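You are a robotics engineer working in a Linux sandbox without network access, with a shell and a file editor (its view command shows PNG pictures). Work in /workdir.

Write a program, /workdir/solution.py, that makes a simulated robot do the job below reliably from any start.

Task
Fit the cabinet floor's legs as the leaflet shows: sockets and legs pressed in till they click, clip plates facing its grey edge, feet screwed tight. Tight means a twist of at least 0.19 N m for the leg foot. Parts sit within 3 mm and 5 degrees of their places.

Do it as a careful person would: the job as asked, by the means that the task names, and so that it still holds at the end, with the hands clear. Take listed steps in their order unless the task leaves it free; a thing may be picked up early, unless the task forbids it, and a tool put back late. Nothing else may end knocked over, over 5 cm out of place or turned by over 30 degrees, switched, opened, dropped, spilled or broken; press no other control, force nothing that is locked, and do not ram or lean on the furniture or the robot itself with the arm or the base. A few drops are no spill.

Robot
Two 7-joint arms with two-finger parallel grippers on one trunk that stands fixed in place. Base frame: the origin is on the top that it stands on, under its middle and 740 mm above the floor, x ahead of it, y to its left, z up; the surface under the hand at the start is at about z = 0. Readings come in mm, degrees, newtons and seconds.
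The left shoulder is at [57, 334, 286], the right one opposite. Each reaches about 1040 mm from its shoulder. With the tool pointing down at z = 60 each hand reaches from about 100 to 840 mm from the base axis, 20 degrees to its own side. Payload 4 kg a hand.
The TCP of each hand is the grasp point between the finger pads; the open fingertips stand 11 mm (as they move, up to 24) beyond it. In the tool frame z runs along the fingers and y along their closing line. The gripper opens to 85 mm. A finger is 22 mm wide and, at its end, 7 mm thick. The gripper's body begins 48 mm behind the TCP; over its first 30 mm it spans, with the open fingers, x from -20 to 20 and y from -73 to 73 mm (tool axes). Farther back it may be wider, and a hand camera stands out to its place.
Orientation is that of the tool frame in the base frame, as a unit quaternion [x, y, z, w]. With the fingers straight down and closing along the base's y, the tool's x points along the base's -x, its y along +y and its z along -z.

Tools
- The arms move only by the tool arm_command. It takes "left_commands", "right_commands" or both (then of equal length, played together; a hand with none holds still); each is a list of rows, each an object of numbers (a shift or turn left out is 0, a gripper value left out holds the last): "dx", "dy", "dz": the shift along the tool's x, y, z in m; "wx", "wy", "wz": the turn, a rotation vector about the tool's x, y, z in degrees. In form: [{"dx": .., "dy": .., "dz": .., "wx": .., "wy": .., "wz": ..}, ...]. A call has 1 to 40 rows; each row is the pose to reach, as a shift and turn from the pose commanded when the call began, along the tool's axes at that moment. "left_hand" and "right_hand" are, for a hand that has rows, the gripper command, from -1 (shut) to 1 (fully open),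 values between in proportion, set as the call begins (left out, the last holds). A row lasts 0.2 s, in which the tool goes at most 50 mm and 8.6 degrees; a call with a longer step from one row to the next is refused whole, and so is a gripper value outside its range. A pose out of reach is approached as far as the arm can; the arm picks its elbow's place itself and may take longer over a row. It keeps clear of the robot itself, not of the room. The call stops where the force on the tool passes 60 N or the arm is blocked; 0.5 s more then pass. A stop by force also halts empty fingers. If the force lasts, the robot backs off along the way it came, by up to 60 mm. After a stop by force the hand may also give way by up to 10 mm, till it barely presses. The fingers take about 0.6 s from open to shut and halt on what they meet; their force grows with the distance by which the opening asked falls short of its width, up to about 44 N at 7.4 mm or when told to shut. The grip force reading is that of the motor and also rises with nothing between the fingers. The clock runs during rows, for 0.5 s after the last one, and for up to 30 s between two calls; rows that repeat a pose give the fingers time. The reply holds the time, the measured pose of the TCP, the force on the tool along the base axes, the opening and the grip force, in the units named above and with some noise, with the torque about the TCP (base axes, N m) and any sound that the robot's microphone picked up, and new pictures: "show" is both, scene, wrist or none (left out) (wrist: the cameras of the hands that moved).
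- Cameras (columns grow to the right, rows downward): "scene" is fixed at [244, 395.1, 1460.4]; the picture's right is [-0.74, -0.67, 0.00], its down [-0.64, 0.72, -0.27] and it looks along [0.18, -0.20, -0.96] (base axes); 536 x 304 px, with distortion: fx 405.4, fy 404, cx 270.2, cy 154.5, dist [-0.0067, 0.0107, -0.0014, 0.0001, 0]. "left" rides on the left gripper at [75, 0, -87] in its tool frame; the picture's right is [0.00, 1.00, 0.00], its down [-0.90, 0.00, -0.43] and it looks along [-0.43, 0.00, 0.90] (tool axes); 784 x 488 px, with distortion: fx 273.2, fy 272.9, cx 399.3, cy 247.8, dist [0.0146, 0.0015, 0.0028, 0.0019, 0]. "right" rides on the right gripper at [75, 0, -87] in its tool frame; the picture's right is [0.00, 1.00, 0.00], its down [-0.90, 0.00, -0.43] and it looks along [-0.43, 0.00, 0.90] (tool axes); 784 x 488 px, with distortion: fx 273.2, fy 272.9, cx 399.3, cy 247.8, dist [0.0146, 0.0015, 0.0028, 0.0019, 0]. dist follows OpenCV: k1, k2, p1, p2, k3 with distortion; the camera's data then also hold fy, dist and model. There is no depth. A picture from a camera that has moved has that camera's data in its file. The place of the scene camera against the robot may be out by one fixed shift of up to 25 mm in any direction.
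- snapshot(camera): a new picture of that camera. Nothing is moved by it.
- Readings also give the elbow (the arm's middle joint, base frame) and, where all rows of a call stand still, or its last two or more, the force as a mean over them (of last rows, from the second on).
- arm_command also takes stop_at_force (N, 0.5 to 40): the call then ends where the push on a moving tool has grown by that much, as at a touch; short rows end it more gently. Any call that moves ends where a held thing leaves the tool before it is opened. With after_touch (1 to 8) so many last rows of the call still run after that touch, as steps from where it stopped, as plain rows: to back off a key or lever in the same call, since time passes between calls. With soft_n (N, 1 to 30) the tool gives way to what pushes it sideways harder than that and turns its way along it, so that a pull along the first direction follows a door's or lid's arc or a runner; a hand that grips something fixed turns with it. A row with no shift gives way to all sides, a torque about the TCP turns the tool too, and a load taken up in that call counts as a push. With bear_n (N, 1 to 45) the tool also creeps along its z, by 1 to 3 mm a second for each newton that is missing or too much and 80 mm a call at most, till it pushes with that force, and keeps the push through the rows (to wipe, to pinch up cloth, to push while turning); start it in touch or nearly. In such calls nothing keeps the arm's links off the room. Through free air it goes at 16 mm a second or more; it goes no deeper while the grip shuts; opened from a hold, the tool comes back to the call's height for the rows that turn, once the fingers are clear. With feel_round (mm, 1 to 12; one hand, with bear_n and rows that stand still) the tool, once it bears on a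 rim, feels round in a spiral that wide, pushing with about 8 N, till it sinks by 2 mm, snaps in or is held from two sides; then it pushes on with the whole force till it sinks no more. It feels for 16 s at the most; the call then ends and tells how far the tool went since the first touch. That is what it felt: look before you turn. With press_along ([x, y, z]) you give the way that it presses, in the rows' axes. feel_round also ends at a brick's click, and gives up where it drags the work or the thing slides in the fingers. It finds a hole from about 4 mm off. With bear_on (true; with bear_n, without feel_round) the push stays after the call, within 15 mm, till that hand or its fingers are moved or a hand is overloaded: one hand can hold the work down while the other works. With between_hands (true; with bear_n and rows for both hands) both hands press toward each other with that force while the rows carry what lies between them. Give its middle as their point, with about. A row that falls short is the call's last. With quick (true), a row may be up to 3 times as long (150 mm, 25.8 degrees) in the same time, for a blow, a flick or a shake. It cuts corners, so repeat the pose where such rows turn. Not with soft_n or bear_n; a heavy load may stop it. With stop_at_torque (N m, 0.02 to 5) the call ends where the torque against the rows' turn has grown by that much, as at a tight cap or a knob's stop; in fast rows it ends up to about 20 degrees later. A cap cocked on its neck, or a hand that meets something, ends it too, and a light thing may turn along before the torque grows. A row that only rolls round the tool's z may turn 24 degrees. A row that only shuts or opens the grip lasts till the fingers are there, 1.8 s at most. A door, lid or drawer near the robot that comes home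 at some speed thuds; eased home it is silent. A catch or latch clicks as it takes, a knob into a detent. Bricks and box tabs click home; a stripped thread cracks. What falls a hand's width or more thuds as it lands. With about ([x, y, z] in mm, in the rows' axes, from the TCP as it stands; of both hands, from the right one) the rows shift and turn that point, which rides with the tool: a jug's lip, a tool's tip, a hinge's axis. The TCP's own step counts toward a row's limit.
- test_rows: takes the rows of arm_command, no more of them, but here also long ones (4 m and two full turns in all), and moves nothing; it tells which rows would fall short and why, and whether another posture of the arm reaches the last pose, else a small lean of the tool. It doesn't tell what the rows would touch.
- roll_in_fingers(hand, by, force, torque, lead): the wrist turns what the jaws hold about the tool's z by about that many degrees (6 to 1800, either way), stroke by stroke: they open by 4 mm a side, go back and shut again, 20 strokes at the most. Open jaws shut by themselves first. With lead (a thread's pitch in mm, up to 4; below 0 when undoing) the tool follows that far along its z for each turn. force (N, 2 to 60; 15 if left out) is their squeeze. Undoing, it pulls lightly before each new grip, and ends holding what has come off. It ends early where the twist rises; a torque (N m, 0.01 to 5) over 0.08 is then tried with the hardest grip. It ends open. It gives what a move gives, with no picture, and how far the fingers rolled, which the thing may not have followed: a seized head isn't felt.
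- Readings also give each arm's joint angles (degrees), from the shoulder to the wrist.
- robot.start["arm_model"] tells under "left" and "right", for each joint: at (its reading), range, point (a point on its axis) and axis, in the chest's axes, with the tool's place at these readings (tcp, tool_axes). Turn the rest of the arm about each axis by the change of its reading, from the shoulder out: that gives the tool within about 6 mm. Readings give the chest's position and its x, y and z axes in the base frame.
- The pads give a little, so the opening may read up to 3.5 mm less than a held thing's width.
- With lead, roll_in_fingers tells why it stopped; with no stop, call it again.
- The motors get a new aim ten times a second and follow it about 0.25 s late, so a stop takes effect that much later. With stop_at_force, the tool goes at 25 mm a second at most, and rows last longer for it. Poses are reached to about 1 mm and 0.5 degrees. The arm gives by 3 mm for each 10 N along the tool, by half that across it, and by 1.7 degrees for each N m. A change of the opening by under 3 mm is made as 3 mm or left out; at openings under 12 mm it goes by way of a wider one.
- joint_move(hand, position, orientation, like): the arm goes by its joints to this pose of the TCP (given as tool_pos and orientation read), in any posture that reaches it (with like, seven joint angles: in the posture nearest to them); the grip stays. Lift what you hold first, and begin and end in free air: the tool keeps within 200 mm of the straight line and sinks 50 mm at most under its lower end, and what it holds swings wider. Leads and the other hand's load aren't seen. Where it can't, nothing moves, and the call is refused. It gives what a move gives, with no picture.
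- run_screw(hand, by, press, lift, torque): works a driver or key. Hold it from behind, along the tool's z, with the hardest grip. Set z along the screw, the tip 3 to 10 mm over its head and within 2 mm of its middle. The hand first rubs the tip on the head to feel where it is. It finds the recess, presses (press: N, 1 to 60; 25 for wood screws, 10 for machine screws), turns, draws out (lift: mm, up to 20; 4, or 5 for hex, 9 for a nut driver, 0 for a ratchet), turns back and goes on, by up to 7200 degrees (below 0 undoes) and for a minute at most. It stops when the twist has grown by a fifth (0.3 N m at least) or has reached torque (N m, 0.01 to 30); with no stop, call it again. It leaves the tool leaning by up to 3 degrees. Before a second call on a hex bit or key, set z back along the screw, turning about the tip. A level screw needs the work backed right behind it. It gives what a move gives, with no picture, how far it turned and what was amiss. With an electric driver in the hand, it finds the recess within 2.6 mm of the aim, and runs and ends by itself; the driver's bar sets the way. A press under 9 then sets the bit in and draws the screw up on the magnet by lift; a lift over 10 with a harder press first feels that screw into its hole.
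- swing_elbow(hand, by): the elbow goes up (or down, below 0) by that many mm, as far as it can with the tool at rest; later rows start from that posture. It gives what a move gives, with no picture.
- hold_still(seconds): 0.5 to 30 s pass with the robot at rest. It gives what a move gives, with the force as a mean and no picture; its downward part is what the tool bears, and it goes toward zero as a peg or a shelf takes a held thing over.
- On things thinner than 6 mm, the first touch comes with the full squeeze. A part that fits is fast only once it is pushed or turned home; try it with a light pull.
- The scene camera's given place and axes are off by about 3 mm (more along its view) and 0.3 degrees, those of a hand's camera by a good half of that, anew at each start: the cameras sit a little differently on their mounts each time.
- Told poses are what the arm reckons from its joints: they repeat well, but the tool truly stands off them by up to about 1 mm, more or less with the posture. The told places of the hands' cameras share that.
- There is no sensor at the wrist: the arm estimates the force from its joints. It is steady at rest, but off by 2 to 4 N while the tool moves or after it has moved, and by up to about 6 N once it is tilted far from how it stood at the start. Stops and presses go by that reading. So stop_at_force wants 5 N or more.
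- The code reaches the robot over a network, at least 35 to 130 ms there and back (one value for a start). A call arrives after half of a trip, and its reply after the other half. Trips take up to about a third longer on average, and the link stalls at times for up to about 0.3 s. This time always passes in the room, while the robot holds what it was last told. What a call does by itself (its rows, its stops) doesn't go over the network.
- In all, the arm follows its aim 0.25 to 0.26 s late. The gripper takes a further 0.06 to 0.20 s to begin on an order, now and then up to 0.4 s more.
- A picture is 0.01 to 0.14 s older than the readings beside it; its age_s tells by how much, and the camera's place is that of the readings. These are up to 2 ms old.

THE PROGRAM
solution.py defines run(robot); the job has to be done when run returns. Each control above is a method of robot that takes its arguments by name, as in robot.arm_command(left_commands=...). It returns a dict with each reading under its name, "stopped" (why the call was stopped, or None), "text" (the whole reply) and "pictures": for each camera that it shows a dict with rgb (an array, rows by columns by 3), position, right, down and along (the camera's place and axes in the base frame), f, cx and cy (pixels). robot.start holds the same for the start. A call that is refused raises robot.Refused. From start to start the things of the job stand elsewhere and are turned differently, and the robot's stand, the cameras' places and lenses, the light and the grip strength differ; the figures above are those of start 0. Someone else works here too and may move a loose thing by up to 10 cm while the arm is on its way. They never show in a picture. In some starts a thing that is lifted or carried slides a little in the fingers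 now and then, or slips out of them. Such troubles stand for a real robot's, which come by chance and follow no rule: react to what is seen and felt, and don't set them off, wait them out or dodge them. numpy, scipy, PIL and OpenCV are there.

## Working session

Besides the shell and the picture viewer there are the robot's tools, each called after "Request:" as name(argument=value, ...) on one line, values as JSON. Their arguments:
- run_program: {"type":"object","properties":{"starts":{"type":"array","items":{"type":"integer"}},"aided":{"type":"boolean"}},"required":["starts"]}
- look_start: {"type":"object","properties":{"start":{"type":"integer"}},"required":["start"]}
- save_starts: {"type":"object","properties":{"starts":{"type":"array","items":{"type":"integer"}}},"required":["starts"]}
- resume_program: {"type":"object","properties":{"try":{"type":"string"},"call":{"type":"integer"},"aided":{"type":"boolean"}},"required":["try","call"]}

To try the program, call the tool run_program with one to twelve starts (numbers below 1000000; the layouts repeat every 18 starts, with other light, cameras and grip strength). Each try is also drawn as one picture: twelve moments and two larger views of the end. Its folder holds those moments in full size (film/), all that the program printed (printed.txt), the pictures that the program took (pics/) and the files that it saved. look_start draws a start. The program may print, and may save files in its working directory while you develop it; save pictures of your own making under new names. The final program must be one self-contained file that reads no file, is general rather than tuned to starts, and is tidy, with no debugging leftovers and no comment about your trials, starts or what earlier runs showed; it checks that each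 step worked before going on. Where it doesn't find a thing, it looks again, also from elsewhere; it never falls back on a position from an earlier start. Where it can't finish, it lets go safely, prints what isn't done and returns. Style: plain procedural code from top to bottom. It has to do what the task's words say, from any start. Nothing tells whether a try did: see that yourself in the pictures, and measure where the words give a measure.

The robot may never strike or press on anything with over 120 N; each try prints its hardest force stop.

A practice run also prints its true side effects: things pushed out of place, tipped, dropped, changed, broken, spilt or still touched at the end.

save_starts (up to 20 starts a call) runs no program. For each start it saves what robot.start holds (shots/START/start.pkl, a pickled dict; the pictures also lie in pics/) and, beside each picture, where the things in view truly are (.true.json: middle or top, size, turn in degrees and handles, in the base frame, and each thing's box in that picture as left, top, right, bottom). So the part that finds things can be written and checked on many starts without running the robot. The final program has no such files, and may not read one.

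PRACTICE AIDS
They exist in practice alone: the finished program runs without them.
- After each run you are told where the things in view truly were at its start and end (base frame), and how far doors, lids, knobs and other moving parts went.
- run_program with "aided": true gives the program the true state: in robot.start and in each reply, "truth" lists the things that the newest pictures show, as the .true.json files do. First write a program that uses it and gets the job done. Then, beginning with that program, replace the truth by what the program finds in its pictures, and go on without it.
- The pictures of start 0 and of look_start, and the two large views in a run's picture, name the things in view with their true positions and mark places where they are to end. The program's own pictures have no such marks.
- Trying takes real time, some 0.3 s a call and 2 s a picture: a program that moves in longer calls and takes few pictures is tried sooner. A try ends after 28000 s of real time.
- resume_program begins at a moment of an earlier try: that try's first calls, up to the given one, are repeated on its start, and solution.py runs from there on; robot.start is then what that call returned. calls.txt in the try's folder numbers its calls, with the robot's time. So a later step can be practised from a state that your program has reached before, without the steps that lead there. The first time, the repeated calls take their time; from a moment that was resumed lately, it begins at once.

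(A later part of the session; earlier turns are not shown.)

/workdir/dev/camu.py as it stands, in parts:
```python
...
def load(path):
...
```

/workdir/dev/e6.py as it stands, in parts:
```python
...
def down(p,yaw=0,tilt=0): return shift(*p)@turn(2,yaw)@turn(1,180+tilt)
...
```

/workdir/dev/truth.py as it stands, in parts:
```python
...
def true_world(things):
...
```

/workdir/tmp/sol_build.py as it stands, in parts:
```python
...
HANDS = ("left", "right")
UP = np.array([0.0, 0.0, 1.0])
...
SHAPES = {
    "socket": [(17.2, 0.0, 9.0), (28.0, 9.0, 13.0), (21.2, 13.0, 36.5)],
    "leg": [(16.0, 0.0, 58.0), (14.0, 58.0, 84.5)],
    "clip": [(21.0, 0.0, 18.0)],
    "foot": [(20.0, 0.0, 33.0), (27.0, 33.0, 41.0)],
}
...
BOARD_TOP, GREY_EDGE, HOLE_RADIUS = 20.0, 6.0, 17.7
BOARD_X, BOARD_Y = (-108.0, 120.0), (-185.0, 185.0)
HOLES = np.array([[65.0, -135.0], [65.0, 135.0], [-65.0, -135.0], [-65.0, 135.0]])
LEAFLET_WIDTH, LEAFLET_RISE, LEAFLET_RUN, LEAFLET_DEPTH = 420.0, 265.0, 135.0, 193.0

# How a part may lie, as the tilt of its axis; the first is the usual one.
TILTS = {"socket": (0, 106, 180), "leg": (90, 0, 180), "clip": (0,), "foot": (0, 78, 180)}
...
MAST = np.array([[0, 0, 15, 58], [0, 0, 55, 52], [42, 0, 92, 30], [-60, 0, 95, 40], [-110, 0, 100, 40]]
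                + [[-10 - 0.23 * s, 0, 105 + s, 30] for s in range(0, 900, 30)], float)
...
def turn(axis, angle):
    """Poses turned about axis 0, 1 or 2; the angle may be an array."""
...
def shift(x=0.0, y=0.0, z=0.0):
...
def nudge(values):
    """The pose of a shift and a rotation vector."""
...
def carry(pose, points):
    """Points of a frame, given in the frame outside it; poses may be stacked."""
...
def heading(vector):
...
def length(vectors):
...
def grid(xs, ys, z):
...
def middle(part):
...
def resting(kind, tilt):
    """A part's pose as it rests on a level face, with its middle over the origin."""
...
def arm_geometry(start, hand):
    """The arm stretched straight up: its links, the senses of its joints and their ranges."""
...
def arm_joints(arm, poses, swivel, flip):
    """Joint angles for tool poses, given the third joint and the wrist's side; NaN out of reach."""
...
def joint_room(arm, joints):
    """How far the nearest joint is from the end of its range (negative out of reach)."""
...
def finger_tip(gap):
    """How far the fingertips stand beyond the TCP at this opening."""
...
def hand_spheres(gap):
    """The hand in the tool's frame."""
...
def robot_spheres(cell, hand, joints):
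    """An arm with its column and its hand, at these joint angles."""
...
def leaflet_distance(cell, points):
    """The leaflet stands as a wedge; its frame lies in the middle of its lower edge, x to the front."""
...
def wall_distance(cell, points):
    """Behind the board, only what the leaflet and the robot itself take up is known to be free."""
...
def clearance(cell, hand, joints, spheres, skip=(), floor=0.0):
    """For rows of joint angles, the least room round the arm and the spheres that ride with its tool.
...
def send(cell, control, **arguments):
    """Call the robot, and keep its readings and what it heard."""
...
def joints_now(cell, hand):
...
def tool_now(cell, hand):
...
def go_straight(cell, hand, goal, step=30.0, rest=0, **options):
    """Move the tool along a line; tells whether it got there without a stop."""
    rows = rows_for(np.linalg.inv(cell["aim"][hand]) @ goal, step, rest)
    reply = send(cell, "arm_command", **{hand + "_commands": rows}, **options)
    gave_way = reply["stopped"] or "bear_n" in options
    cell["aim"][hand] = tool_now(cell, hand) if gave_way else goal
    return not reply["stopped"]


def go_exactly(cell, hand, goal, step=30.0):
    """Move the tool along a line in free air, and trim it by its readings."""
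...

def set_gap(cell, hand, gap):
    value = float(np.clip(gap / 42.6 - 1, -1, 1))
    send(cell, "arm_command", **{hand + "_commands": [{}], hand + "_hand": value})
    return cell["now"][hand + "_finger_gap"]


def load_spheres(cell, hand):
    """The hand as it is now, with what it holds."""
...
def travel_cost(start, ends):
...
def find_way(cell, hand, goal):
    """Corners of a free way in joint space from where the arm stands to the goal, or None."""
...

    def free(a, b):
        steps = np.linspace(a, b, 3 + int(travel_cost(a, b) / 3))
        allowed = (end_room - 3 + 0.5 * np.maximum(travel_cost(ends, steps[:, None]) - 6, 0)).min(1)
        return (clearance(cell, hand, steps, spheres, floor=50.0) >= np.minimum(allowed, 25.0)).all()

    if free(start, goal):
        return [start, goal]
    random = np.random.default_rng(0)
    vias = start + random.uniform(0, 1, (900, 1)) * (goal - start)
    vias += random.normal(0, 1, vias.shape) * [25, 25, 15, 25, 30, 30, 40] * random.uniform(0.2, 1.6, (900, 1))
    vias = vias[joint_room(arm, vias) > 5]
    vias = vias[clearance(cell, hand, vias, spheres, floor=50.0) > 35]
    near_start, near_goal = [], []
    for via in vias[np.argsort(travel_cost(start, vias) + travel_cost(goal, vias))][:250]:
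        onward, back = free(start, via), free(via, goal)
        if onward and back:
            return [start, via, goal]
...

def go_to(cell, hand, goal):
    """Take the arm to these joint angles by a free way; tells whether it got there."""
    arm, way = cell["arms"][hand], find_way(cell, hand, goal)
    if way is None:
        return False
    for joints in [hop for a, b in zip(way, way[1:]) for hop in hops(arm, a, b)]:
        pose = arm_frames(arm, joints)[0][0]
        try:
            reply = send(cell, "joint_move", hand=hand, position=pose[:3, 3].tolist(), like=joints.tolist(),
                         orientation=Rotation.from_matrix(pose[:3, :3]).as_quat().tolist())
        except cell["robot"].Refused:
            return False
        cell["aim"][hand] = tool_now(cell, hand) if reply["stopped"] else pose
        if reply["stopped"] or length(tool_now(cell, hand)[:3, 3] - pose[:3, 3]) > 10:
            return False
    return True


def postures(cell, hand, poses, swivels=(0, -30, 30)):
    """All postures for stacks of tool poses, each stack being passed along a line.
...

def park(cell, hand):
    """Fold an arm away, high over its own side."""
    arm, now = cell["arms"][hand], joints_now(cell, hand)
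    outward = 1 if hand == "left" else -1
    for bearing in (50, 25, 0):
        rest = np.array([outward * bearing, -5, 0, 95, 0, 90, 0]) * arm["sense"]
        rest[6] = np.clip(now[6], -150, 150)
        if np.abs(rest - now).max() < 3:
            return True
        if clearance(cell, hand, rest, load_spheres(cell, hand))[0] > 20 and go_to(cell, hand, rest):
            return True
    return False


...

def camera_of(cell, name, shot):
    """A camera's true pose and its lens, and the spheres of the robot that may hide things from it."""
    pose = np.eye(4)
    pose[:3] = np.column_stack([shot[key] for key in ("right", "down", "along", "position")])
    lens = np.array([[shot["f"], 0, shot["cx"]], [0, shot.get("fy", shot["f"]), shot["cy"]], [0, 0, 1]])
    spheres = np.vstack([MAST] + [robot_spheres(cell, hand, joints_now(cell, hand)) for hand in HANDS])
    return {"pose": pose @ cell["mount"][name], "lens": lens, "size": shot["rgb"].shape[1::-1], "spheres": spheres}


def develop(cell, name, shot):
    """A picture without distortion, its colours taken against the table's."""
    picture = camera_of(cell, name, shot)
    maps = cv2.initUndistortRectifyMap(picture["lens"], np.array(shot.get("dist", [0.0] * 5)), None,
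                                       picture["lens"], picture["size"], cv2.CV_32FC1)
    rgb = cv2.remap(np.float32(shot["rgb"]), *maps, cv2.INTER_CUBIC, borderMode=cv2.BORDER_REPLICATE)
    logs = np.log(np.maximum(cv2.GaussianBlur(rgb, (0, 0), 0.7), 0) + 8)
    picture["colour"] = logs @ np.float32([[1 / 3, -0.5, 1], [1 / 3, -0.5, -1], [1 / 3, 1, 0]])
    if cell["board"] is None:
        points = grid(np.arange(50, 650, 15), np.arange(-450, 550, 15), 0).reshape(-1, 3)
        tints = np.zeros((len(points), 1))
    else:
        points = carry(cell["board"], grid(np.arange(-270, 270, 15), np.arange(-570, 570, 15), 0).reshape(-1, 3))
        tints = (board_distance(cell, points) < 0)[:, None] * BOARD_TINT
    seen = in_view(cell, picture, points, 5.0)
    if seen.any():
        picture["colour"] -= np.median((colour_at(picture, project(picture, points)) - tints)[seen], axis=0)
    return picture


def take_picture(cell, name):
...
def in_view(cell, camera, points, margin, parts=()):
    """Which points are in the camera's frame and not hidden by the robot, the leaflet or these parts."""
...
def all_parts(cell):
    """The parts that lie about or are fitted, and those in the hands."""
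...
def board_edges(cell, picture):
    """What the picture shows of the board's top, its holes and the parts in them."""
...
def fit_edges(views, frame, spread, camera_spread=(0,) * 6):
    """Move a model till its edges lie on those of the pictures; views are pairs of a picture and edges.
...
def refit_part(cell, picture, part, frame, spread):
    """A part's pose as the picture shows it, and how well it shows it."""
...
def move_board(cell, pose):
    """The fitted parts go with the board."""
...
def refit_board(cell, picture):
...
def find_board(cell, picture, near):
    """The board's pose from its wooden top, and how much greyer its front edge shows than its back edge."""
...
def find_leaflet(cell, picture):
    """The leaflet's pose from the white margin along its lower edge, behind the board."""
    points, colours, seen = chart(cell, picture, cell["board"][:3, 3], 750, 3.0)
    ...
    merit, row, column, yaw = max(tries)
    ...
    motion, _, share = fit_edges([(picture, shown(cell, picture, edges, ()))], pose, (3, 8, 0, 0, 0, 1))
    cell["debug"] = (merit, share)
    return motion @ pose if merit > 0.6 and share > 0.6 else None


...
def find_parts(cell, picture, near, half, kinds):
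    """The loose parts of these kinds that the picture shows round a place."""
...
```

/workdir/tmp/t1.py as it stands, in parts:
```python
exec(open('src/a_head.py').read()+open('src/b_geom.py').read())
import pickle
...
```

View /workdir/tmp/a.png

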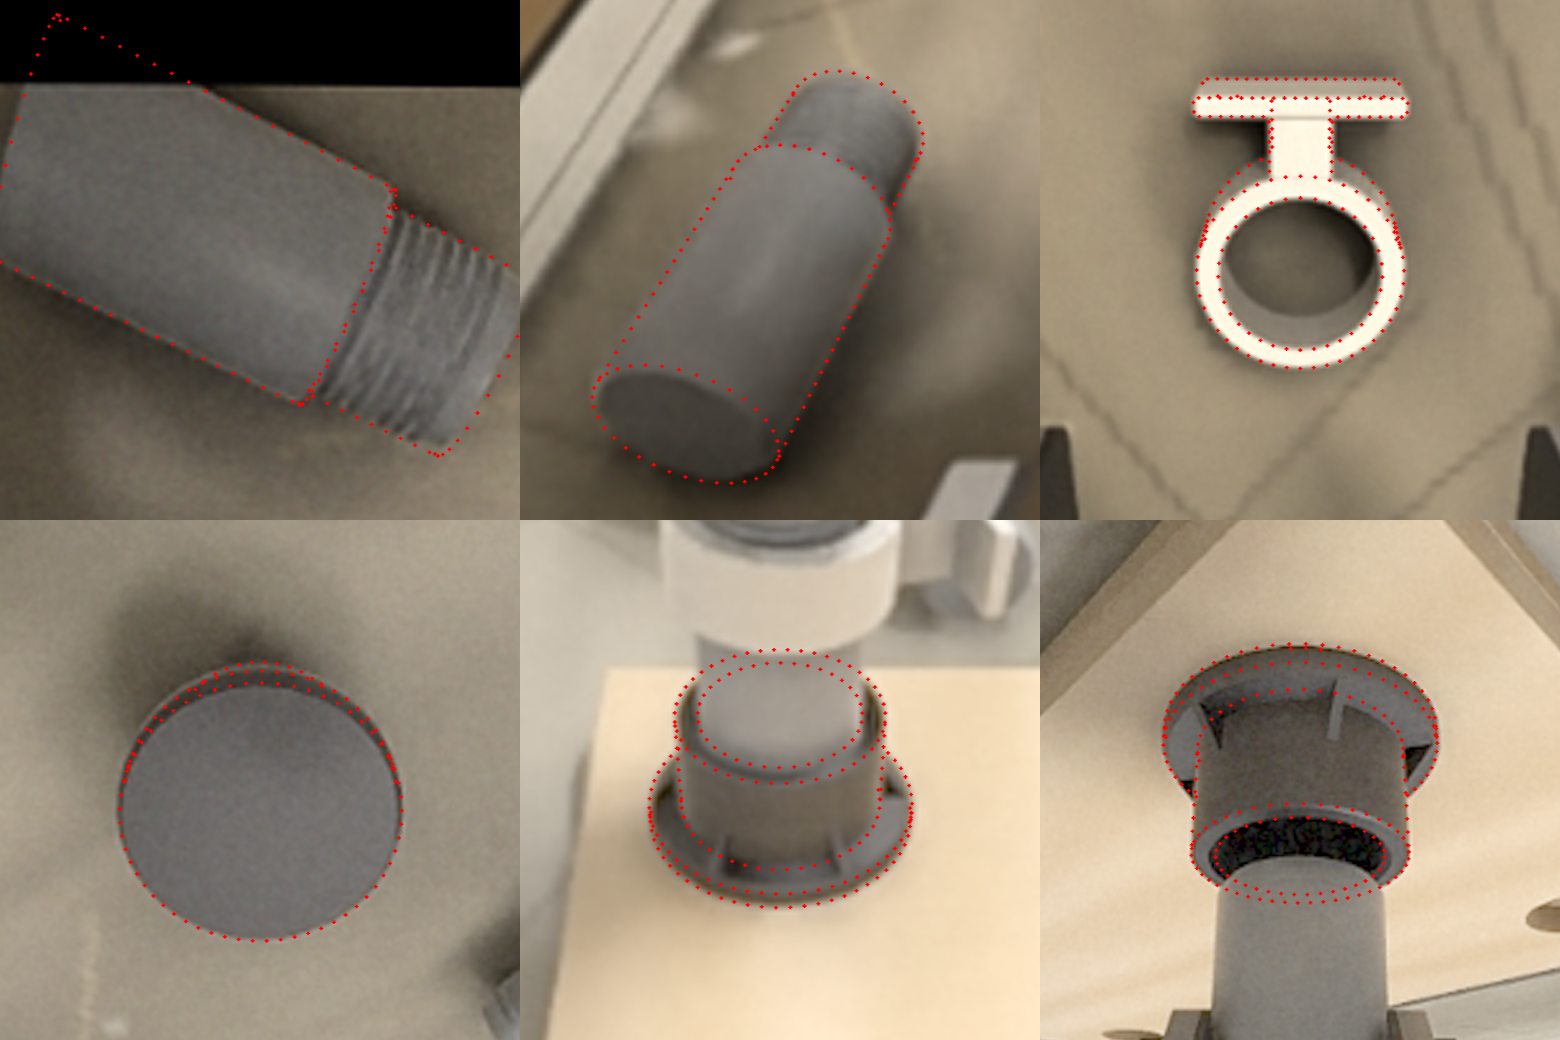

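```bash
cd /workdir && python3 - <<'E'
p='src/a_head.py'; s=open(p).read()
s=s.replace('''# How a part may lie''','''# The leaflet's steps: how many of each part, and to which holes they go.
PLACES = {"socket": (0, 1, 2, 3), "leg": (0, 1, 2, 3), "clip": (0, 1), "foot": (0, 1, 2, 3)}
# Height of a part's lower face: as it meets what takes it, loosely in, and home.
HEIGHTS = {"socket": (20.0, 12.0, 11.0), "leg": (47.5, 26.0, 25.0), "clip": (109.5, 80.0, 47.0), "foot": (109.5, 92.0, 83.0)}
# A grip: the width held, the height that the fingertips keep, and how far they reach past the part's axis.
GRIPS = {"socket": (41.0, 17.0, 12.0), "leg": (32.0, 28.0, 6.5), "clip": (42.0, 4.0, 12.0), "foot": (53.0, 24.0, 12.0)}
UPSIDE_DOWN_GRIPS = {"socket": (55.0, 12.0, 12.0), "leg": (32.0, 28.0, 6.5), "foot": (40.0, 16.0, 12.0)}
# The opening at which the fingertips stand on a part's top.
PRESS_GAPS = {"socket": 30.0, "leg": 0.0, "clip": 36.0}
PITCH, TWIST = 3.0, 0.35

# How a part may lie''')
open(p,'w').write(s)

p='src/d_move.py'; s=open(p).read()
s=s.replace('''    gave_way = reply["stopped"] or "bear_n" in options
    cell["aim"][hand] = tool_now(cell, hand) if gave_way else goal
''','''    cell["aim"][hand] = tool_now(cell, hand) if reply["stopped"] else goal
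''')
s=s.replace('''def set_gap(''','''def go_up(cell, hand, by, step=30.0, **options):
    return go_straight(cell, hand, shift(0, 0, by) @ cell["aim"][hand], step, **options)


def push_now(cell, hand):
    return cell["now"][hand + "_ft_force"][2]


def set_gap(''')
s=s.replace('''    random = np.random.default_rng(0)
    vias''','''    random = cell["random"]
    vias''')
s=s.replace('''def go_to(cell, hand, goal):
    """Take the arm to these joint angles by a free way; tells whether it got there."""
    arm, way = cell["arms"][hand], find_way(cell, hand, goal)
    if way is None:
        return False
''','''def go_to(cell, hand, goal):
    """Take the arm to these joint angles by a free way, the other one resting; tells whether it got there."""
    other = HANDS[hand == "left"]
    if cell["busy"] == other and not go_to(cell, other, rest_posture(cell, other)):
        return False
    cell["busy"] = hand
    arm, way = cell["arms"][hand], find_way(cell, hand, goal)
    if way is None:
        return False
''')
i=s.index('def park(')
s=s[:i]+'''def best_posture(cell, hand, stacks, spheres, skip=()):
    """The easiest free posture for one of these stacks of tool poses: its cost, its stack, its first joints."""
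    numbers, joints, costs = postures(cell, hand, stacks)
    costs = costs + 0.3 * travel_cost(joints_now(cell, hand), joints[:, 0]) + 25 * (cell["busy"] != hand)
    costs += cell["random"].uniform(0, 1 + 20 * cell["setbacks"], len(costs))
    best, order = (np.inf, None, None), np.argsort(costs)
    for batch in np.split(order, np.arange(16, len(order), 16)):
        if len(batch) == 0 or costs[batch[0]] > best[0]:
            break
        room = clearance(cell, hand, joints[batch].reshape(-1, 7), spheres, skip).reshape(len(batch), -1).min(1)
        totals = np.where(room > 1, costs[batch] + 30 * np.maximum(11 - room, 0), np.inf)
        k = int(np.argmin(totals))
        if totals[k] < best[0]:
            best = (totals[k], stacks[numbers[batch[k]]], joints[batch[k], 0])
    return best


def rest_posture(cell, hand):
    """Where an arm waits; its hand may stay turned as it is."""
    if cell["leaflet"] is not None:
        cell["rest"][hand][6] = np.clip(joints_now(cell, hand)[6], -150, 150)
    return cell["rest"][hand]


def fold_away(cell, hand):
    """Find the arm a place to wait in, high over its own side and clear of the wall, and go there."""
    for bearing in (50, 25, 0, -15):
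        rest = np.array([bearing if hand == "left" else -bearing, -5, 0, 95, 0, 90, 0]) * cell["arms"][hand]["sense"]
        turned = rest + np.arange(-150, 151, 50)[:, None] * np.eye(7)[6]
        rest[6] = np.clip(joints_now(cell, hand)[6], -150, 150)
        if clearance(cell, hand, turned, hand_spheres(85)).min() > 15 and go_to(cell, hand, rest):
            cell["rest"][hand], cell["busy"] = rest, None
            return
'''
open(p,'w').write(s)

p='src/e_see.py'; s=open(p).read()
s=s.replace('''def camera_of(cell, name, shot):
    """A camera's true pose and its lens, and the spheres of the robot that may hide things from it."""
    pose = np.eye(4)
''','''def camera_of(shot):
    pose = np.eye(4)
''')
s=s.replace('''    spheres = np.vstack([MAST] + [robot_spheres(cell, hand, joints_now(cell, hand)) for hand in HANDS])
    return {"pose": pose @ cell["mount"][name], "lens": lens, "size": shot["rgb"].shape[1::-1], "spheres": spheres}
''','''    return {"pose": pose, "lens": lens, "size": shot["rgb"].shape[1::-1]}
''')
s=s.replace('''    picture = camera_of(cell, name, shot)
''','''    picture = camera_of(shot)
    picture["pose"] = picture["pose"] @ cell["mount"][name]
    picture["spheres"] = np.vstack([MAST] + [robot_spheres(cell, hand, joints_now(cell, hand)) for hand in HANDS])
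''')
s=s.replace('''    cell["debug"] = (merit, share)
''','')
open(p,'w').write(s)
E
cat > src/f_look.py <<'E'


# ---------------------------------------------------------------- looking round

def plainly_seen(cell, camera, points):
    """At which of these points on the table a part would show whole and from high enough."""
    eye = camera["pose"][:3, 3]
    corners = points[:, None] * [1, 1, 0] + grid([-35, 35], [-35, 35], 20).reshape(-1, 3)
    fitted = [part for part in cell["parts"] if part["hole"] is not None]
    return in_view(cell, camera, corners, 8.0, fitted).all(1) & (length(points - eye) < 1.5 * eye[2])


def look_at(cell, points, weights, distance, hands=HANDS):
    """Take a hand to where its camera sees most of these points; gives that hand, or None."""
    random, count, views = cell["random"], 240, []
    bearings = random.uniform(0, 360, count)
    tools = (turn(2, bearings) @ turn(1, 180 + 32 * random.uniform(0, 1, count) ** 2)
             @ turn(2, random.uniform(0, 360, count)) @ shift(0, 0, -distance))
    aims = points[random.choice(len(points), (count, 2), p=weights / weights.sum())]
    tools[:, :3, 3] += aims[:, 0] + np.clip((aims[:, 1] - aims[:, 0]) / 2, -120, 120)
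    for hand in hands:
        other, camera = HANDS[hand == "left"], cell["cameras"][hand]
        numbers, joints, costs = postures(cell, hand, tools[:, None], (0,))
        fixed = np.vstack([MAST, robot_spheres(cell, other, cell["rest"][other])])
        free = clearance(cell, hand, joints[:, 0], load_spheres(cell, hand), floor=60.0) > 35
        for number, posture, cost in list(zip(numbers[free], joints[free, 0], costs[free]))[:70]:
            spheres = np.vstack([fixed, robot_spheres(cell, hand, posture)])
            gain = weights @ plainly_seen(cell, dict(camera, pose=tools[number] @ camera["pose"], spheres=spheres), points)
            cost += 0.3 * travel_cost(joints_now(cell, hand), posture) + 40 * (cell["busy"] not in (hand, None))
            views.append((gain / (250 + cost), hand, posture))
    for gain, hand, posture in sorted(views, key=lambda view: -view[0])[:4]:
        if gain > 0 and go_to(cell, hand, posture):
            return hand
    return None


def board_points(cell, back=0.0):
    xs = np.linspace(BOARD_X[0] - back, BOARD_X[1], 7)
    return carry(cell["board"], grid(xs, np.linspace(*BOARD_Y, 9), 0).reshape(-1, 3))


def locate_board(cell):
    """Find the board from high above, which of its edges is the grey one, and the leaflet behind it."""
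    if cell["board"] is None:
        guess = find_board(cell, take_picture(cell, "scene"), (400, 50))[0]
        cell["board"] = shift(350, 80) if guess is None else guess
    for _ in range(8):
        points = board_points(cell)
        points = np.vstack([points, 1.6 * points - 0.6 * points.mean(0)])
        hand = look_at(cell, points, np.ones(len(points)), 390)
        if hand is None:
            continue
        picture = take_picture(cell, hand)
        board, greyer = find_board(cell, picture, cell["board"][:3, 3])
        if board is None:
            continue
        if cell["leaflet"] is not None and board[:3, 0] @ cell["board"][:3, 0] < 0:
            board, greyer = board @ shift(BOARD_X[0] + BOARD_X[1] - GREY_EDGE) @ turn(2, 180), 0.0
        move_board(cell, board)
        if refit_board(cell, picture) and refit_board(cell, picture):
            if cell["leaflet"] is None and greyer > 0.04:
                cell["leaflet"] = find_leaflet(cell, picture)
            if cell["leaflet"] is not None:
                return hand, picture
    return None, None


def calibrate(cell, hand):
    """Find how a hand's camera truly sits, from the board seen with the hand turned three ways."""
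    points, views = board_points(cell), []
    if look_at(cell, points, np.exp(-(length(points - points.mean(0)) / 90) ** 2), 200, (hand,)) is None:
        return
    posture = joints_now(cell, hand)
    for roll in np.array([125.0, 0.0, -125.0]) * (1 if posture[6] > 0 else -1):
        posture[6] = roll
        if clearance(cell, hand, posture, load_spheres(cell, hand))[0] > 20 and go_to(cell, hand, posture):
            views.append(take_picture(cell, hand))
    if len(views) < 2 or not refit_board(cell, views[0]):
        return
    for _ in range(2):
        motion, mount, share = fit_edges([(picture, board_edges(cell, picture)) for picture in views], cell["board"],
                                         (2.5, 2.5, 0.3, 0.1, 0.1, 0.3), (1.5, 1.5, 2.5, 0.25, 0.25, 0.25))
        if share > 0.6:
            moved = motion @ cell["board"]
            move_board(cell, shift(*moved[:2, 3]) @ turn(2, heading(moved[:, 0])))
            cell["mount"][hand] = cell["mount"][hand] @ mount
            for picture in views:
                picture["pose"] = picture["pose"] @ mount


def loose_parts(cell, kind=None):
    return [part for part in cell["parts"] if part["hole"] is None and kind in (None, part["kind"])]


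def forget(cell, part):
    cell["parts"] = [other for other in cell["parts"] if other is not part]


def search_anew(cell, near):
    """All of the table counts as not yet seen, and most of all what is near this point."""
    points = carry(cell["board"], grid(np.arange(-400, 401, 50), np.arange(-700, 701, 50), 0).reshape(-1, 3))
    reach = np.min([length(points - arm["points"][0] * [1, 1, 0]) for arm in cell["arms"].values()], axis=0)
    cell["unseen"] = points[(reach > 70) & (reach < 1000) & (leaflet_distance(cell, points) > 10)
                            & (wall_distance(cell, points) > 0)]
    cell["focus"] = np.array(near)


def note_parts(cell, picture, near, half):
    """Bring what is known of the loose parts round a place up to what this picture shows."""
    used = [part["kind"] for part in all_parts(cell) if part["hole"] is not None or "in_hand" in part]
    found = find_parts(cell, picture, near, half, [kind for kind in PLACES if used.count(kind) < len(PLACES[kind])])
    for part in loose_parts(cell):
        place = middle(part)
        new = min(found, key=lambda new: length(middle(new) - place), default=None)
        apart = np.inf if new is None else length(middle(new) - place)
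        if apart < 8 and part["range"] < new["range"] - 80:
            found = [other for other in found if other is not new]
        elif apart < 35:
            forget(cell, part)
        elif np.abs(place - near)[:2].max() < half - 40 and plainly_seen(cell, picture, place[None])[0]:
            forget(cell, part)
            search_anew(cell, place)
    cell["parts"] += found
    unseen = cell["unseen"]
    cell["unseen"] = unseen[~(plainly_seen(cell, picture, unseen) & (np.abs(unseen - near)[:, :2].max(1) < half - 40))]


def find_missing(cell):
    """Look over the table till all parts are known, or no place is left to look at."""
    for _ in range(12):
        known = [part["kind"] for part in all_parts(cell)]
        if len(cell["unseen"]) == 0 or all(known.count(kind) >= len(PLACES[kind]) for kind in PLACES):
            return
        hand = look_at(cell, cell["unseen"], 1 / (1 + (length(cell["unseen"] - cell["focus"]) / 330) ** 4), 340)
        if hand is None:
            break
        picture = take_picture(cell, hand)
        refit_board(cell, picture)
        note_parts(cell, picture, picture["pose"][:3, 3], 560)
    cell["unseen"] = cell["unseen"][:0]
E
cat > src/g_task.py <<'E'


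# ---------------------------------------------------------------- picking up and putting in

def grips(kind, upside_down=False):
    """The ways to hold a part, the best first: the tool's pose in the part's frame, and the width held."""
    width, low, depth = (UPSIDE_DOWN_GRIPS if upside_down else GRIPS)[kind]
    own = shift(0, 0, SHAPES[kind][-1][2]) @ turn(0, 180) if upside_down else np.eye(4)
    leans = (-45, 45, -60, 60, -30, 30, 0) if kind == "leg" else (0, 15, -15, 30, -30, 45, -45, 60, -60)
    return [(own @ turn(2, about) @ shift(0, 0, low + depth * np.cos(np.radians(lean)) + 11 * abs(np.sin(np.radians(lean))))
             @ turn(1, 180 + lean) @ shift(0, 0, depth - finger_tip(width)), width)
            for lean in leans for about in ((0, 180) if kind == "clip" else (0,))]


def alike(kind, pose, step=15):
    """The poses in which a part fills the same room, with its y level."""
    return pose @ turn(2, np.arange(0, 360, 360 if kind == "clip" else step if abs(pose[2, 2]) > 0.9 else 180))


def nearest_tool(cell, hand, tools):
    """Of these poses, the one turned most like the tool, and by how much it differs."""
    traces = (tools[:, :3, :3] * tool_now(cell, hand)[:3, :3]).sum((1, 2))
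    return tools[np.argmax(traces)], np.degrees(np.arccos(np.clip((traces.max() - 1) / 2, -1, 1)))


def approach(tools):
    """For grasping poses, the stacks that lead to them from over the part and lift it."""
    tools = tools[tools[:, 2, 2] < -0.45]
    stacks = np.stack([tools] * 4, axis=1)
    back = UP - tools[:, :3, 2]
    stacks[:, :3, :3, 3] += np.array([85, 35, 0])[:, None] * (back / length(back)[:, None])[:, None]
    stacks[:, 3, 2, 3] += 75
    return stacks


def place_of(cell, hole, height):
    return cell["board"] @ shift(*HOLES[hole], height)


def stacked_in(cell, hole):
    return [part for part in cell["parts"] if hole is not None and part["hole"] == hole]


def goals_for(cell, kind, holes):
    """Where a part may go, by preference: to a hole, or else onto the board to be taken anew.

    Each goal is a hole or None, the part's poses there, and how high over them to begin.
    """
    meets, _, home = HEIGHTS[kind]
    choices = [[(hole, alike(kind, place_of(cell, hole, home)), meets - home + 50) for hole in holes]]
    spots = [cell["board"] @ shift(0, y, BOARD_TOP) for y in (0, -45, 45)]
    taken = [middle(part) for part in loose_parts(cell)]
    spots = [spot for spot in spots if not any(30 < length(place - spot[:3, 3]) < 90 for place in taken)]
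    for tilt in TILTS[kind][:2]:
        poses = [(spot @ turn(2, np.arange(0, 360, 15)))[:, None] @ alike(kind, resting(kind, tilt), 180) for spot in spots]
        choices.append([(None, np.reshape(some, (-1, 4, 4)), 80.0) for some in poses])
    return choices


def plan_put(cell, hand, goals, in_hand, width):
    """The easiest of these goals for a part held so: its cost, the stack, its first joints, the goal."""
    plans = [(np.inf, None, None, None)]
    for goal in goals:
        tools = goal[1] @ np.linalg.inv(in_hand)
        tools = tools[tools[:, 2, 2] < -0.45]
        stacks = np.stack([shift(0, 0, goal[2]) @ tools, tools], axis=1)
        plans.append(best_posture(cell, hand, stacks, hand_spheres(width + 16), stacked_in(cell, goal[0])) + (goal,))
    return min(plans, key=lambda plan: plan[0])


def plan_pick(cell, kind, holes):
    """Choose a part, a hand and a grip that also suit where the part has to go."""
    for goals in goals_for(cell, kind, holes):
        best = (np.inf,)
        for rank in range(len(grips(kind))):
            if best[0] < 150 + 10 * rank:
                break
            for hand in HANDS:
                puts = {}
                for part in loose_parts(cell, kind):
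                    upside_down = bool(part["pose"][2, 2] < -0.9)
                    grip, width = grips(kind, upside_down)[rank]
                    stacks = approach(alike(kind, part["pose"]) @ grip)
                    cost, _, joints = best_posture(cell, hand, stacks, hand_spheres(width + 18), [part])
                    if cost < best[0] and upside_down not in puts:
                        puts[upside_down] = plan_put(cell, hand, goals, np.linalg.inv(grip), width)[0]
                    cost += puts.get(upside_down, np.inf) + 12 * rank
                    if cost < best[0]:
                        best = (cost, hand, part, grip, width, joints)
        if best[0] < np.inf:
            return best[1:]
    return None


def free_along(cell, hand, stack, skip):
    """Whether the hand has room at these poses, the arm keeping the posture that it has."""
    now = joints_now(cell, hand)
    joints = arm_joints(cell["arms"][hand], stack, now[2] * cell["arms"][hand]["sense"][2],
                        np.sign(now[5] * cell["arms"][hand]["sense"][5]))
    spheres = hand_spheres(cell["now"][hand + "_finger_gap"])
    return np.isfinite(joints).all() and clearance(cell, hand, joints, spheres, skip).min() > -2


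def pick_up(cell, hand, part, grip, width, joints):
    """Look at a part from close by, take it and lift it; tells whether it is in the hand."""
    kind, expected = part["kind"], middle(part)
    if not go_to(cell, hand, joints):
        return False
    set_gap(cell, hand, width + 18)
    picture = take_picture(cell, hand)
    refit_board(cell, picture)
    forget(cell, part)
    note_parts(cell, picture, expected, 220)
    part = min(loose_parts(cell, kind), key=lambda seen: length(middle(seen) - expected), default=None)
    if part is None or length(middle(part) - expected) > 15:
        search_anew(cell, expected)
        return False
    grasp, turned = nearest_tool(cell, hand, alike(kind, part["pose"]) @ grip)
    stacks = approach(grasp[None])
    if turned > 15 or not free_along(cell, hand, stacks[0], [part]):
        return False
    over, near, _, lifted = stacks[0]
    if go_straight(cell, hand, shift(*(near[:3, 3] - over[:3, 3]) * 0.3) @ over) and go_straight(
            cell, hand, grasp, 5.0, stop_at_force=10):
        lying = abs(part["pose"][2, 2]) < 0.9
        spread = (1.5, 1.5, 0.6, 0, 0, 2 * (lying or kind == "clip"))
        pose, share = refit_part(cell, take_picture(cell, hand), part, shift(*middle(part)), spread)
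        if share > 0.45 and abs(set_gap(cell, hand, 0) - width) < 4.5:
            forget(cell, part)
            part["in_hand"] = gripped(kind, np.linalg.inv(tool_now(cell, hand)) @ pose)
            part["width"], part["misses"], cell["held"][hand] = width, 0, part
            go_straight(cell, hand, lifted)
            return still_held(cell, hand)
        set_gap(cell, hand, width + 18)
    go_straight(cell, hand, over)
    part["range"] = np.inf
    return False


def gripped(kind, in_hand):
    """The closing fingers bring a part's axis into the plane between them."""
    axis = in_hand[:3, 2]
    flat = axis * [1, 0, 1] / length(axis * [1, 0, 1])
    turned = nudge(np.r_[in_hand[:3, 3] - carry(in_hand, [0, 0, 0]), np.degrees(np.cross(axis, flat))]) @ in_hand
    turned[1, 3] = 0.0
    return turned


def still_held(cell, hand):
    """Whether the fingers still hold their part; if not, it has to be looked for, lying any way up."""
    part = cell["held"][hand]
    if cell["now"][hand + "_finger_gap"] > part["width"] - 6:
        return True
    print("a %s slipped out of the fingers" % part["kind"])
    cell["held"][hand] = None
    cell["dropped"].add(part["kind"])
    search_anew(cell, tool_now(cell, hand)[:3, 3] * [1, 1, 0])
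    return False


def check_hold(cell, hand, picture):
    """See whether the part has slid or turned in the fingers."""
    part, tool = cell["held"][hand], tool_now(cell, hand)
    seen = dict(part, pose=tool @ part["in_hand"])
    pose, share = refit_part(cell, picture, seen, tool, (3, 0.3, 4, 0, 4, 3 * (part["kind"] == "clip")))
    change = np.linalg.inv(seen["pose"]) @ pose
    cell["debug"] = (share, np.linalg.inv(tool) @ pose)
    if share > 0.45 and (length(change[:3, 3]) > 1.5 or Rotation.from_matrix(change[:3, :3]).magnitude() > np.radians(2)):
        part["in_hand"] = np.linalg.inv(tool) @ pose


def lower_face(cell, hand):
    return (tool_now(cell, hand) @ cell["held"][hand]["in_hand"])[2, 3]


def insert(cell, hand, seat):
    """Lower a part into or onto what takes it, feeling round if it lands on the rim; tells whether it is in."""
    kind = cell["held"][hand]["kind"]
    meets, loose, home = HEIGHTS[kind]
    if not go_exactly(cell, hand, shift(0, 0, meets + 6 - home) @ seat):
        return False
    free = push_now(cell, hand)
    go_up(cell, hand, loose - 6 - lower_face(cell, hand), 2.0, stop_at_force=8)
    if still_held(cell, hand) and lower_face(cell, hand) > (meets + loose) / 2:
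        send(cell, "arm_command", **{hand + "_commands": [{}, {}]}, bear_n=8, feel_round=5,
             press_along=(-tool_now(cell, hand)[2, :3]).tolist())
        for _ in range(5):
            if push_now(cell, hand) - free > 4:
                go_up(cell, hand, (push_now(cell, hand) - free) / 2.5)
        cell["aim"][hand] = tool_now(cell, hand)
        if loose + 3 < lower_face(cell, hand) < meets - 3:
            go_up(cell, hand, loose - 6 - lower_face(cell, hand), 2.0, stop_at_force=8)
    if cell["held"][hand] is None or not still_held(cell, hand) or lower_face(cell, hand) > (meets + loose) / 2:
        return False
    if kind == "clip":
        go_up(cell, hand, home - 10 - lower_face(cell, hand), 3.0, stop_at_force=26)
    return True


def let_go(cell, hand, hole, pose):
    part = cell["held"][hand]
    set_gap(cell, hand, part["width"] + 16)
    cell["held"][hand] = None
    cell["parts"].append({"kind": part["kind"], "pose": pose, "hole": hole, "home": False, "range": np.inf})
    go_up(cell, hand, 90)


def put_down(cell, hand, holes):
    """Take what the hand holds to one of these holes, or else onto the board; tells whether it let go."""
    part = cell["held"][hand]
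    kind = part["kind"]
    for goals in goals_for(cell, kind, holes if part["misses"] < 3 else ()):
        _, stack, joints, goal = plan_put(cell, hand, goals, part["in_hand"], part["width"])
        if goal is not None:
            break
    part["misses"] += 1
    arrived = goal is not None and go_to(cell, hand, joints)
    if not still_held(cell, hand) or not arrived:
        return False
    hole, poses, _ = goal
    before, picture = cell["board"], take_picture(cell, hand)
    check_hold(cell, hand, picture)
    if not refit_board(cell, picture):
        locate_board(cell)
        return False
    poses = cell["board"] @ np.linalg.inv(before) @ poses
    seat, turned = nearest_tool(cell, hand, poses @ np.linalg.inv(part["in_hand"]))
    if turned > 12 or not free_along(cell, hand, seat[None], stacked_in(cell, hole)):
        return False
    if hole is None:
        go_straight(cell, hand, shift(0, 0, 12) @ seat)
        go_up(cell, hand, -22, 2.0, stop_at_force=8)
        let_go(cell, hand, None, seat @ part["in_hand"])
        return True
    cell["heard"] = ""
    if insert(cell, hand, seat):
        let_go(cell, hand, hole, place_of(cell, hole, HEIGHTS[kind][1]))
        return True
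    go_up(cell, hand, 50)
    return False


# ---------------------------------------------------------------- pressing and screwing home

def stand_over(cell, part, gap, height, hands=HANDS):
    """Bring a hand upright over a fitted part, as the board now lies; gives the hand and its pose at that height."""
    def tools():
        return place_of(cell, part["hole"], height) @ turn(2, np.arange(0, 360, 15)) @ turn(1, 180)

    over = max(HEIGHTS[part["kind"]][0] + SHAPES[part["kind"]][-1][2] + 45 - height, 45)
    stacks = np.stack([shift(0, 0, over) @ tools(), tools()], axis=1)
    plans = [best_posture(cell, hand, stacks, hand_spheres(gap), stacked_in(cell, part["hole"])) + (hand,) for hand in hands]
    cost, _, joints, hand = min(plans, key=lambda plan: plan[0])
    if cost == np.inf or not go_to(cell, hand, joints):
        return None, None
    if not refit_board(cell, take_picture(cell, hand)):
        locate_board(cell)
        return None, None
    set_gap(cell, hand, gap)
    return hand, nearest_tool(cell, hand, tools())[0]


def press_home(cell, part):
    """Press a part with the fingertips till it clicks, or a clip till it sits on the socket."""
    kind = part["kind"]
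    meets, loose, home = HEIGHTS[kind]
    if kind != "clip" and "snap" in cell["heard"]:
        return True
    hand, seat = stand_over(cell, part, PRESS_GAPS[kind], home + SHAPES[kind][-1][2] + finger_tip(PRESS_GAPS[kind]))
    if hand is None:
        return False

    def proud():
        return tool_now(cell, hand)[2, 3] - seat[2, 3]

    go_exactly(cell, hand, shift(0, 0, 50 if kind == "clip" else meets - home + 4) @ seat)
    free = push_now(cell, hand)
    touched = not go_up(cell, hand, -proud() - 8, 3.0, stop_at_force=8)
    if not touched or not -4 < proud() < loose - home + 6:
        go_up(cell, hand, 90)
        forget(cell, part)
        cell["dropped"].add(kind)
        search_anew(cell, seat[:3, 3] * [1, 1, 0])
        return False
    pressed = False
    for _ in range(30):
        push = push_now(cell, hand) - free
        pressed = proud() < 2.0 and push > 30 if kind == "clip" else "snap" in cell["heard"]
        if pressed or push > 50 or not go_up(cell, hand, -np.clip((52 - push) / 4, 1.5, 6.0), 3.0, rest=1):
            break
    go_straight(cell, hand, shift(0, 0, 85 if kind == "clip" else 50) @ seat)
    return pressed


def screwing_room(cell, hand, part):
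    """The least room for an arm as it turns a foot, its elbow swinging to either side."""
    tools = place_of(cell, part["hole"], HEIGHTS["foot"][2]) @ turn(2, np.arange(0, 360, 30)) @ grips("foot")[0][0]
    joints = np.vstack([arm_joints(cell["arms"][hand], tools, swivel, 1) for swivel in (-60, 0, 60)])
    if not (joint_room(cell["arms"][hand], joints * [1, 1, 1, 1, 1, 1, 0]) > 3).all():
        return -np.inf
    return clearance(cell, hand, joints, hand_spheres(70), stacked_in(cell, part["hole"])).min()


def screw_home(cell, part):
    """Run a foot down its thread till the twist rises, and see that it is down."""
    _, loose, home = HEIGHTS["foot"]
    rooms = {hand: min(screwing_room(cell, hand, part), 25) for hand in HANDS}
    height = part["pose"][2, 3] + grips("foot")[0][0][2, 3]
    hand, grasp = stand_over(cell, part, 70, height, [hand for hand in HANDS if rooms[hand] == max(rooms.values())])
    if hand is None:
        return False
    go_exactly(cell, hand, shift(0, 0, 28) @ grasp)
    tight = False
    if go_straight(cell, hand, grasp, 5.0, stop_at_force=10) and abs(set_gap(cell, hand, 45) - GRIPS["foot"][0]) < 4.5:
        for _ in range(4):
            stopped = send(cell, "roll_in_fingers", hand=hand, by=1300, force=20, torque=TWIST, lead=PITCH)["stopped"]
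            if stopped:
                tight = "twist" in stopped
                break
        cell["aim"][hand] = tool_now(cell, hand)
    set_gap(cell, hand, 70)
    go_up(cell, hand, 60)
    picture = take_picture(cell, hand)
    refit_board(cell, picture)
    part["pose"] = place_of(cell, part["hole"], home if tight else loose)
    pose, share = refit_part(cell, picture, part, part["pose"], (0.4, 0.4, 4, 0, 0, 0))
    cell["debug"] = (share, pose[2, 3])
    part["pose"] = place_of(cell, part["hole"], np.clip(pose[2, 3], home, loose))
    return tight and share > 0.45 and pose[2, 3] < home + 3


# ---------------------------------------------------------------- the job

def fit_all(cell, kind):
    """One of the leaflet's steps; gives the holes at which it is not done."""
    while True:
        placed = [part for part in cell["parts"] if part["kind"] == kind and part["hole"] is not None]
        loose = [part for part in placed if not part["home"]]
        holes = [hole for hole in PLACES[kind] if hole not in [part["hole"] for part in placed]]
        holding = [hand for hand in HANDS if cell["held"][hand] is not None]
        cell["rounds"] += 1
        if not (holes or loose) or cell["setbacks"] > 10 or cell["rounds"] > 120:
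            return holes + [part["hole"] for part in loose]
        if loose:
            part = loose[0]
            done = part["home"] = screw_home(cell, part) if kind == "foot" else press_home(cell, part)
            if done:
                part["pose"], cell["setbacks"] = place_of(cell, part["hole"], HEIGHTS[kind][2]), 0
        elif holding:
            done = put_down(cell, holding[0], holes)
        else:
            find_missing(cell)
            plan = plan_pick(cell, kind, holes)
            done = plan is not None and pick_up(cell, *plan)
            if plan is None:
                cell["dropped"].add(kind)
                search_anew(cell, cell["board"][:3, 3])
        cell["setbacks"] += not done


def begin(robot):
    start = robot.start
    cell = {"robot": robot, "now": dict(start), "heard": "", "random": np.random.default_rng(0), "busy": None,
            "arms": {hand: arm_geometry(start, hand) for hand in HANDS}, "held": dict.fromkeys(HANDS),
            "mount": {name: np.eye(4) for name in HANDS + ("scene",)}, "cameras": {}, "aim": {}, "rest": {},
            "board": None, "leaflet": None, "parts": [], "dropped": set(), "setbacks": 0, "rounds": 0}
    for hand in HANDS:
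        camera, tool = camera_of(start["pictures"][hand]), tool_now(cell, hand)
        cell["cameras"][hand], cell["aim"][hand] = dict(camera, pose=np.linalg.inv(tool) @ camera["pose"]), tool
        go_up(cell, hand, max(LEAFLET_RISE + 95 - tool[2, 3], 1))
        cell["rest"][hand] = joints_now(cell, hand)
    return cell


def run(robot):
    cell = begin(robot)
    hand, picture = locate_board(cell)
    if hand is None:
        print("not done: the board or the leaflet was not found, so nothing is fitted")
        return
    search_anew(cell, cell["board"][:3, 3])
    note_parts(cell, picture, picture["pose"][:3, 3], 560)
    for side in (hand, HANDS[hand == "left"]):
        fold_away(cell, side)
    for side in HANDS:
        calibrate(cell, side)
    for kind in PLACES:
        undone = fit_all(cell, kind)
        if undone:
            print("not done: the %s at %d of the holes, and the leaflet's later steps" % (kind, len(undone)))
            break
    else:
        print("done: sockets, legs, clips and feet are fitted")
    for side in HANDS:
        for _ in range(3):
            if cell["held"][side] is not None:
                put_down(cell, side, ())
    if cell["busy"] is not None:
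        go_to(cell, cell["busy"], rest_posture(cell, cell["busy"]))
E
cat > dev/lib.py <<'E'
import pickle, json, glob, sys, os, time
def build():
    src=''.join(open('/workdir/src/'+n).read() for n in sorted(os.listdir('/workdir/src')) if n.endswith('.py'))
    open('/workdir/tmp/sol_build.py','w').write(src)
    sys.path.insert(0,'/workdir/tmp'); sys.dont_write_bytecode=True
    import sol_build
    return sol_build
S=build()
globals().update({k:v for k,v in vars(S).items() if not k.startswith('__')})
exec(open('/workdir/dev/truth.py').read())
STARTS=[0,1,3,4,5,6,7,8,9,10,12,13,14,15,16,17]
def shot_cell(s,with_truth=True):
    st=pickle.load(open(f'/workdir/shots/{s}/start.pkl','rb'))
    things={}
    for c in('scene','left','right'):
        for t in json.load(open(f'/workdir/shots/{s}/pics/000_{c}.true.json'))['things']: things[(t['name'],tuple(t['centre']))]=t
    cell={'robot':None,'now':dict(st),'heard':'','arms':{h:arm_geometry(st,h) for h in HANDS},'held':{h:None for h in HANDS},'parts':[],'board':None,'leaflet':None,'dropped':set(),
          'mount':{c:np.eye(4) for c in ('scene','left','right')},'random':np.random.default_rng(0),'busy':None,'setbacks':0}
    cell['rest']={h:joints_now(cell,h) for h in HANDS}
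    truth=true_world(things.values())
    if with_truth: cell.update(truth)
    return cell,st,truth
E
cat > tmp/p1.py <<'E'
exec(open('/workdir/dev/lib.py').read())
def fake_go(cell,hand,goal):
    o=HANDS[hand=='left']
    if cell['busy']==o: fake_go(cell,o,rest_posture(cell,o))
    cell['busy']=hand
    way=find_way(cell,hand,goal)
    if way is None: print('[NO WAY]',end='')
    elif len(way)>2: print('[via%d]'%(len(way)-2),end='')
    cell['now'][hand+'_joint angles']=np.array(goal); return True
S.go_to=fake_go
for s in [int(a) for a in sys.argv[1:]] or STARTS:
    cell,st,truth=shot_cell(s); t0=time.time()
    print('\n==',s,len(cell['parts']),end=' ')
    for h in HANDS: fold_away(cell,h)
    print([cell['rest'][h][0].round() for h in HANDS])
    for kind in PLACES:
        holes=list(PLACES[kind]); n=0
        while holes and loose_parts(cell,kind) and n<9:
            n+=1; t=time.time(); plan=plan_pick(cell,kind,holes)
            if plan is None: print(kind,'NO PLAN',[middle(p).round() for p in loose_parts(cell,kind)],holes,end=''); break
            hand,part,grip,width,joints=plan
            cell['now'][hand+'_finger_gap']=width+18
            fake_go(cell,hand,joints); forget(cell,part)
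            lean=round(np.degrees(np.arcsin(grip[2,0])))
            cell['held'][hand]=dict(part,in_hand=np.linalg.inv(grip))
            for goals in goals_for(cell,kind,holes):
                c,stack,j,goal=plan_put(cell,hand,goals,np.linalg.inv(grip),width)
                if goal is not None: break
            fake_go(cell,hand,j); cell['held'][hand]=None
            print('%s:%s%+d>%s(%.0f,%.1fs)'%(kind[0],hand[0],lean,'STAGE' if goal[0] is None else goal[0],c,time.time()-t),end=' ')
            new={'kind':kind,'hole':goal[0],'pose':stack[1]@np.linalg.inv(grip)}
            cell['parts'].append(new)
            if goal[0] is not None:
                holes.remove(goal[0])
                if kind=='foot': print('screw',[round(max(screwing_room(cell,h,new),-99)) for h in HANDS],end=' ')
        print()
E
python3 tmp/p1.py 0 1 3 4 5 6
```

```text
== 0 14 [np.float64(-50.0), np.float64(15.0)]
s:l+0>0(10,0.1s) s:l+30>2(6,0.1s) [via1]s:l+45>3(20,0.5s) [via1]s:l+60>1(26,0.3s) 
[via1][via1]l:l-45>0(18,0.9s) [via1]l:l-45>1(22,0.8s) leg NO PLAN [array([175., 126.,  16.]), array([114.,  39.,  16.])] [2, 3]
[via1]c:l+0>0(17,0.3s) clip NO PLAN [array([809., -55.,   9.])] [1]
[via1]f:l+0>3(18,0.4s) screw [68, 52] [via1]f:r+0>1(19,0.5s) screw [50, 50] [via1]f:r+15>2(20,0.5s) screw [-99, 63] f:r+15>0(19,0.1s) screw [50, -99] 

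== 1 14 [np.float64(-50.0), np.float64(-50.0)]
s:l+0>3(10,0.2s) s:l+15>2(41,0.2s) [via1]s:l+30>1(38,0.5s) [NO WAY][NO WAY]s:l-30>0(75,7.5s) 
[via1]l:l-45>1(17,0.4s) [via1]l:l-45>3(21,0.3s) [via1][via1]l:l-45>2(29,1.0s) leg NO PLAN [array([ 283., -122.,   16.])] [0]
[via1][via1]c:l+0>1(33,0.4s) [via1][via1]c:l+30>0(98,1.2s) 
f:l+0>3(13,0.2s) screw [68, 68] f:l+0>1(15,0.1s) screw [50, 50] f:l+0>2(70,0.1s) screw [82, 82] [via1]f:l-30>0(51,0.6s) screw [-99, -26] 

== 3 14 [np.float64(-50.0), np.float64(-50.0)]
s:l+0>3(32,0.1s) s:l+0>1(30,0.1s) s:l+0>2(55,0.1s) s:l+15>0(79,0.1s) 
[via1]l:l-45>3(18,0.3s) [via1]l:l-45>1(34,0.2s) [via1][via1]l:r+60>2(21,1.5s) [via1]l:l-60>0(40,2.1s) 
[via1][via1]c:l+0>1(25,0.9s) [via1][via1]c:l+30>0(90,0.5s) 
f:l+0>1(11,0.1s) screw [68, 63] [via1]f:l+0>3(17,0.4s) screw [50, 50] [via1]f:l+0>2(34,0.3s) screw [68, 68] [via1][via1]f:l+15>0(73,0.4s) screw [-99, 22] 

== 4 14 [np.float64(-50.0), np.float64(-50.0)]
s:l+15>2(18,0.3s) s:l+15>3(29,0.2s) [via1][via1]s:l+30>1(41,2.2s) s:l-30>0(12,0.3s) 
[via1]l:r-45>3(23,0.5s) [via1][via1]l:r-45>1(23,0.4s) [via1][via1]l:r-45>2(21,1.0s) leg NO PLAN [array([  41., -161.,   16.])] [0]
c:l+0>1(42,0.1s) [via1][via1]c:l+15>0(60,0.6s) 
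[via1]f:l+0>1(9,0.3s) screw [52, 68] f:l+0>3(19,0.1s) screw [50, 50] f:l+0>2(37,0.1s) screw [82, 82] f:r+0>0(40,0.0s) screw [-99, 21] 

== 5 14 [np.float64(-50.0), np.float64(-50.0)]
s:l+0>2(26,0.1s) s:l+0>3(42,0.1s) s:r+0>0(18,0.1s) [via1]s:l-30>1(49,0.3s) 
[via1]l:l-45>1(19,0.3s) [via1]l:l-45>3(24,0.4s) [via1]l:r+45>2(48,0.4s) leg NO PLAN [array([458., -70.,  16.])] [0]
[via1]c:l+0>1(38,0.6s) [via1]c:l-15>0(67,0.2s) 
f:l+0>3(12,0.1s) screw [68, 68] f:l+0>1(15,0.1s) screw [50, 50] [via1]f:l+0>2(36,0.4s) screw [82, 82] f:r+0>0(30,0.1s) screw [-99, 21] 

== 6 14 [np.float64(-50.0), np.float64(-50.0)]
s:r+0>2(10,0.2s) s:r+0>0(21,0.1s) s:r+0>3(27,0.1s) s:l+15>1(51,0.1s) 
l:l-45>1(16,0.1s) [via2][NO WAY]l:l-45>3(18,3.9s) [via1][via1]l:r-60>0(18,2.3s) leg NO PLAN [array([ 168., -350.,   16.])] [2]
[via1]c:r+0>0(22,0.3s) c:l+0>1(37,0.1s) 
f:l+0>3(11,0.2s) screw [68, 68] [via1]f:r+0>2(28,0.4s) screw [68, 68] f:l+15>1(22,0.2s) screw [16, 50] [via1]f:l-15>0(24,0.3s) screw [50, 16] 
```

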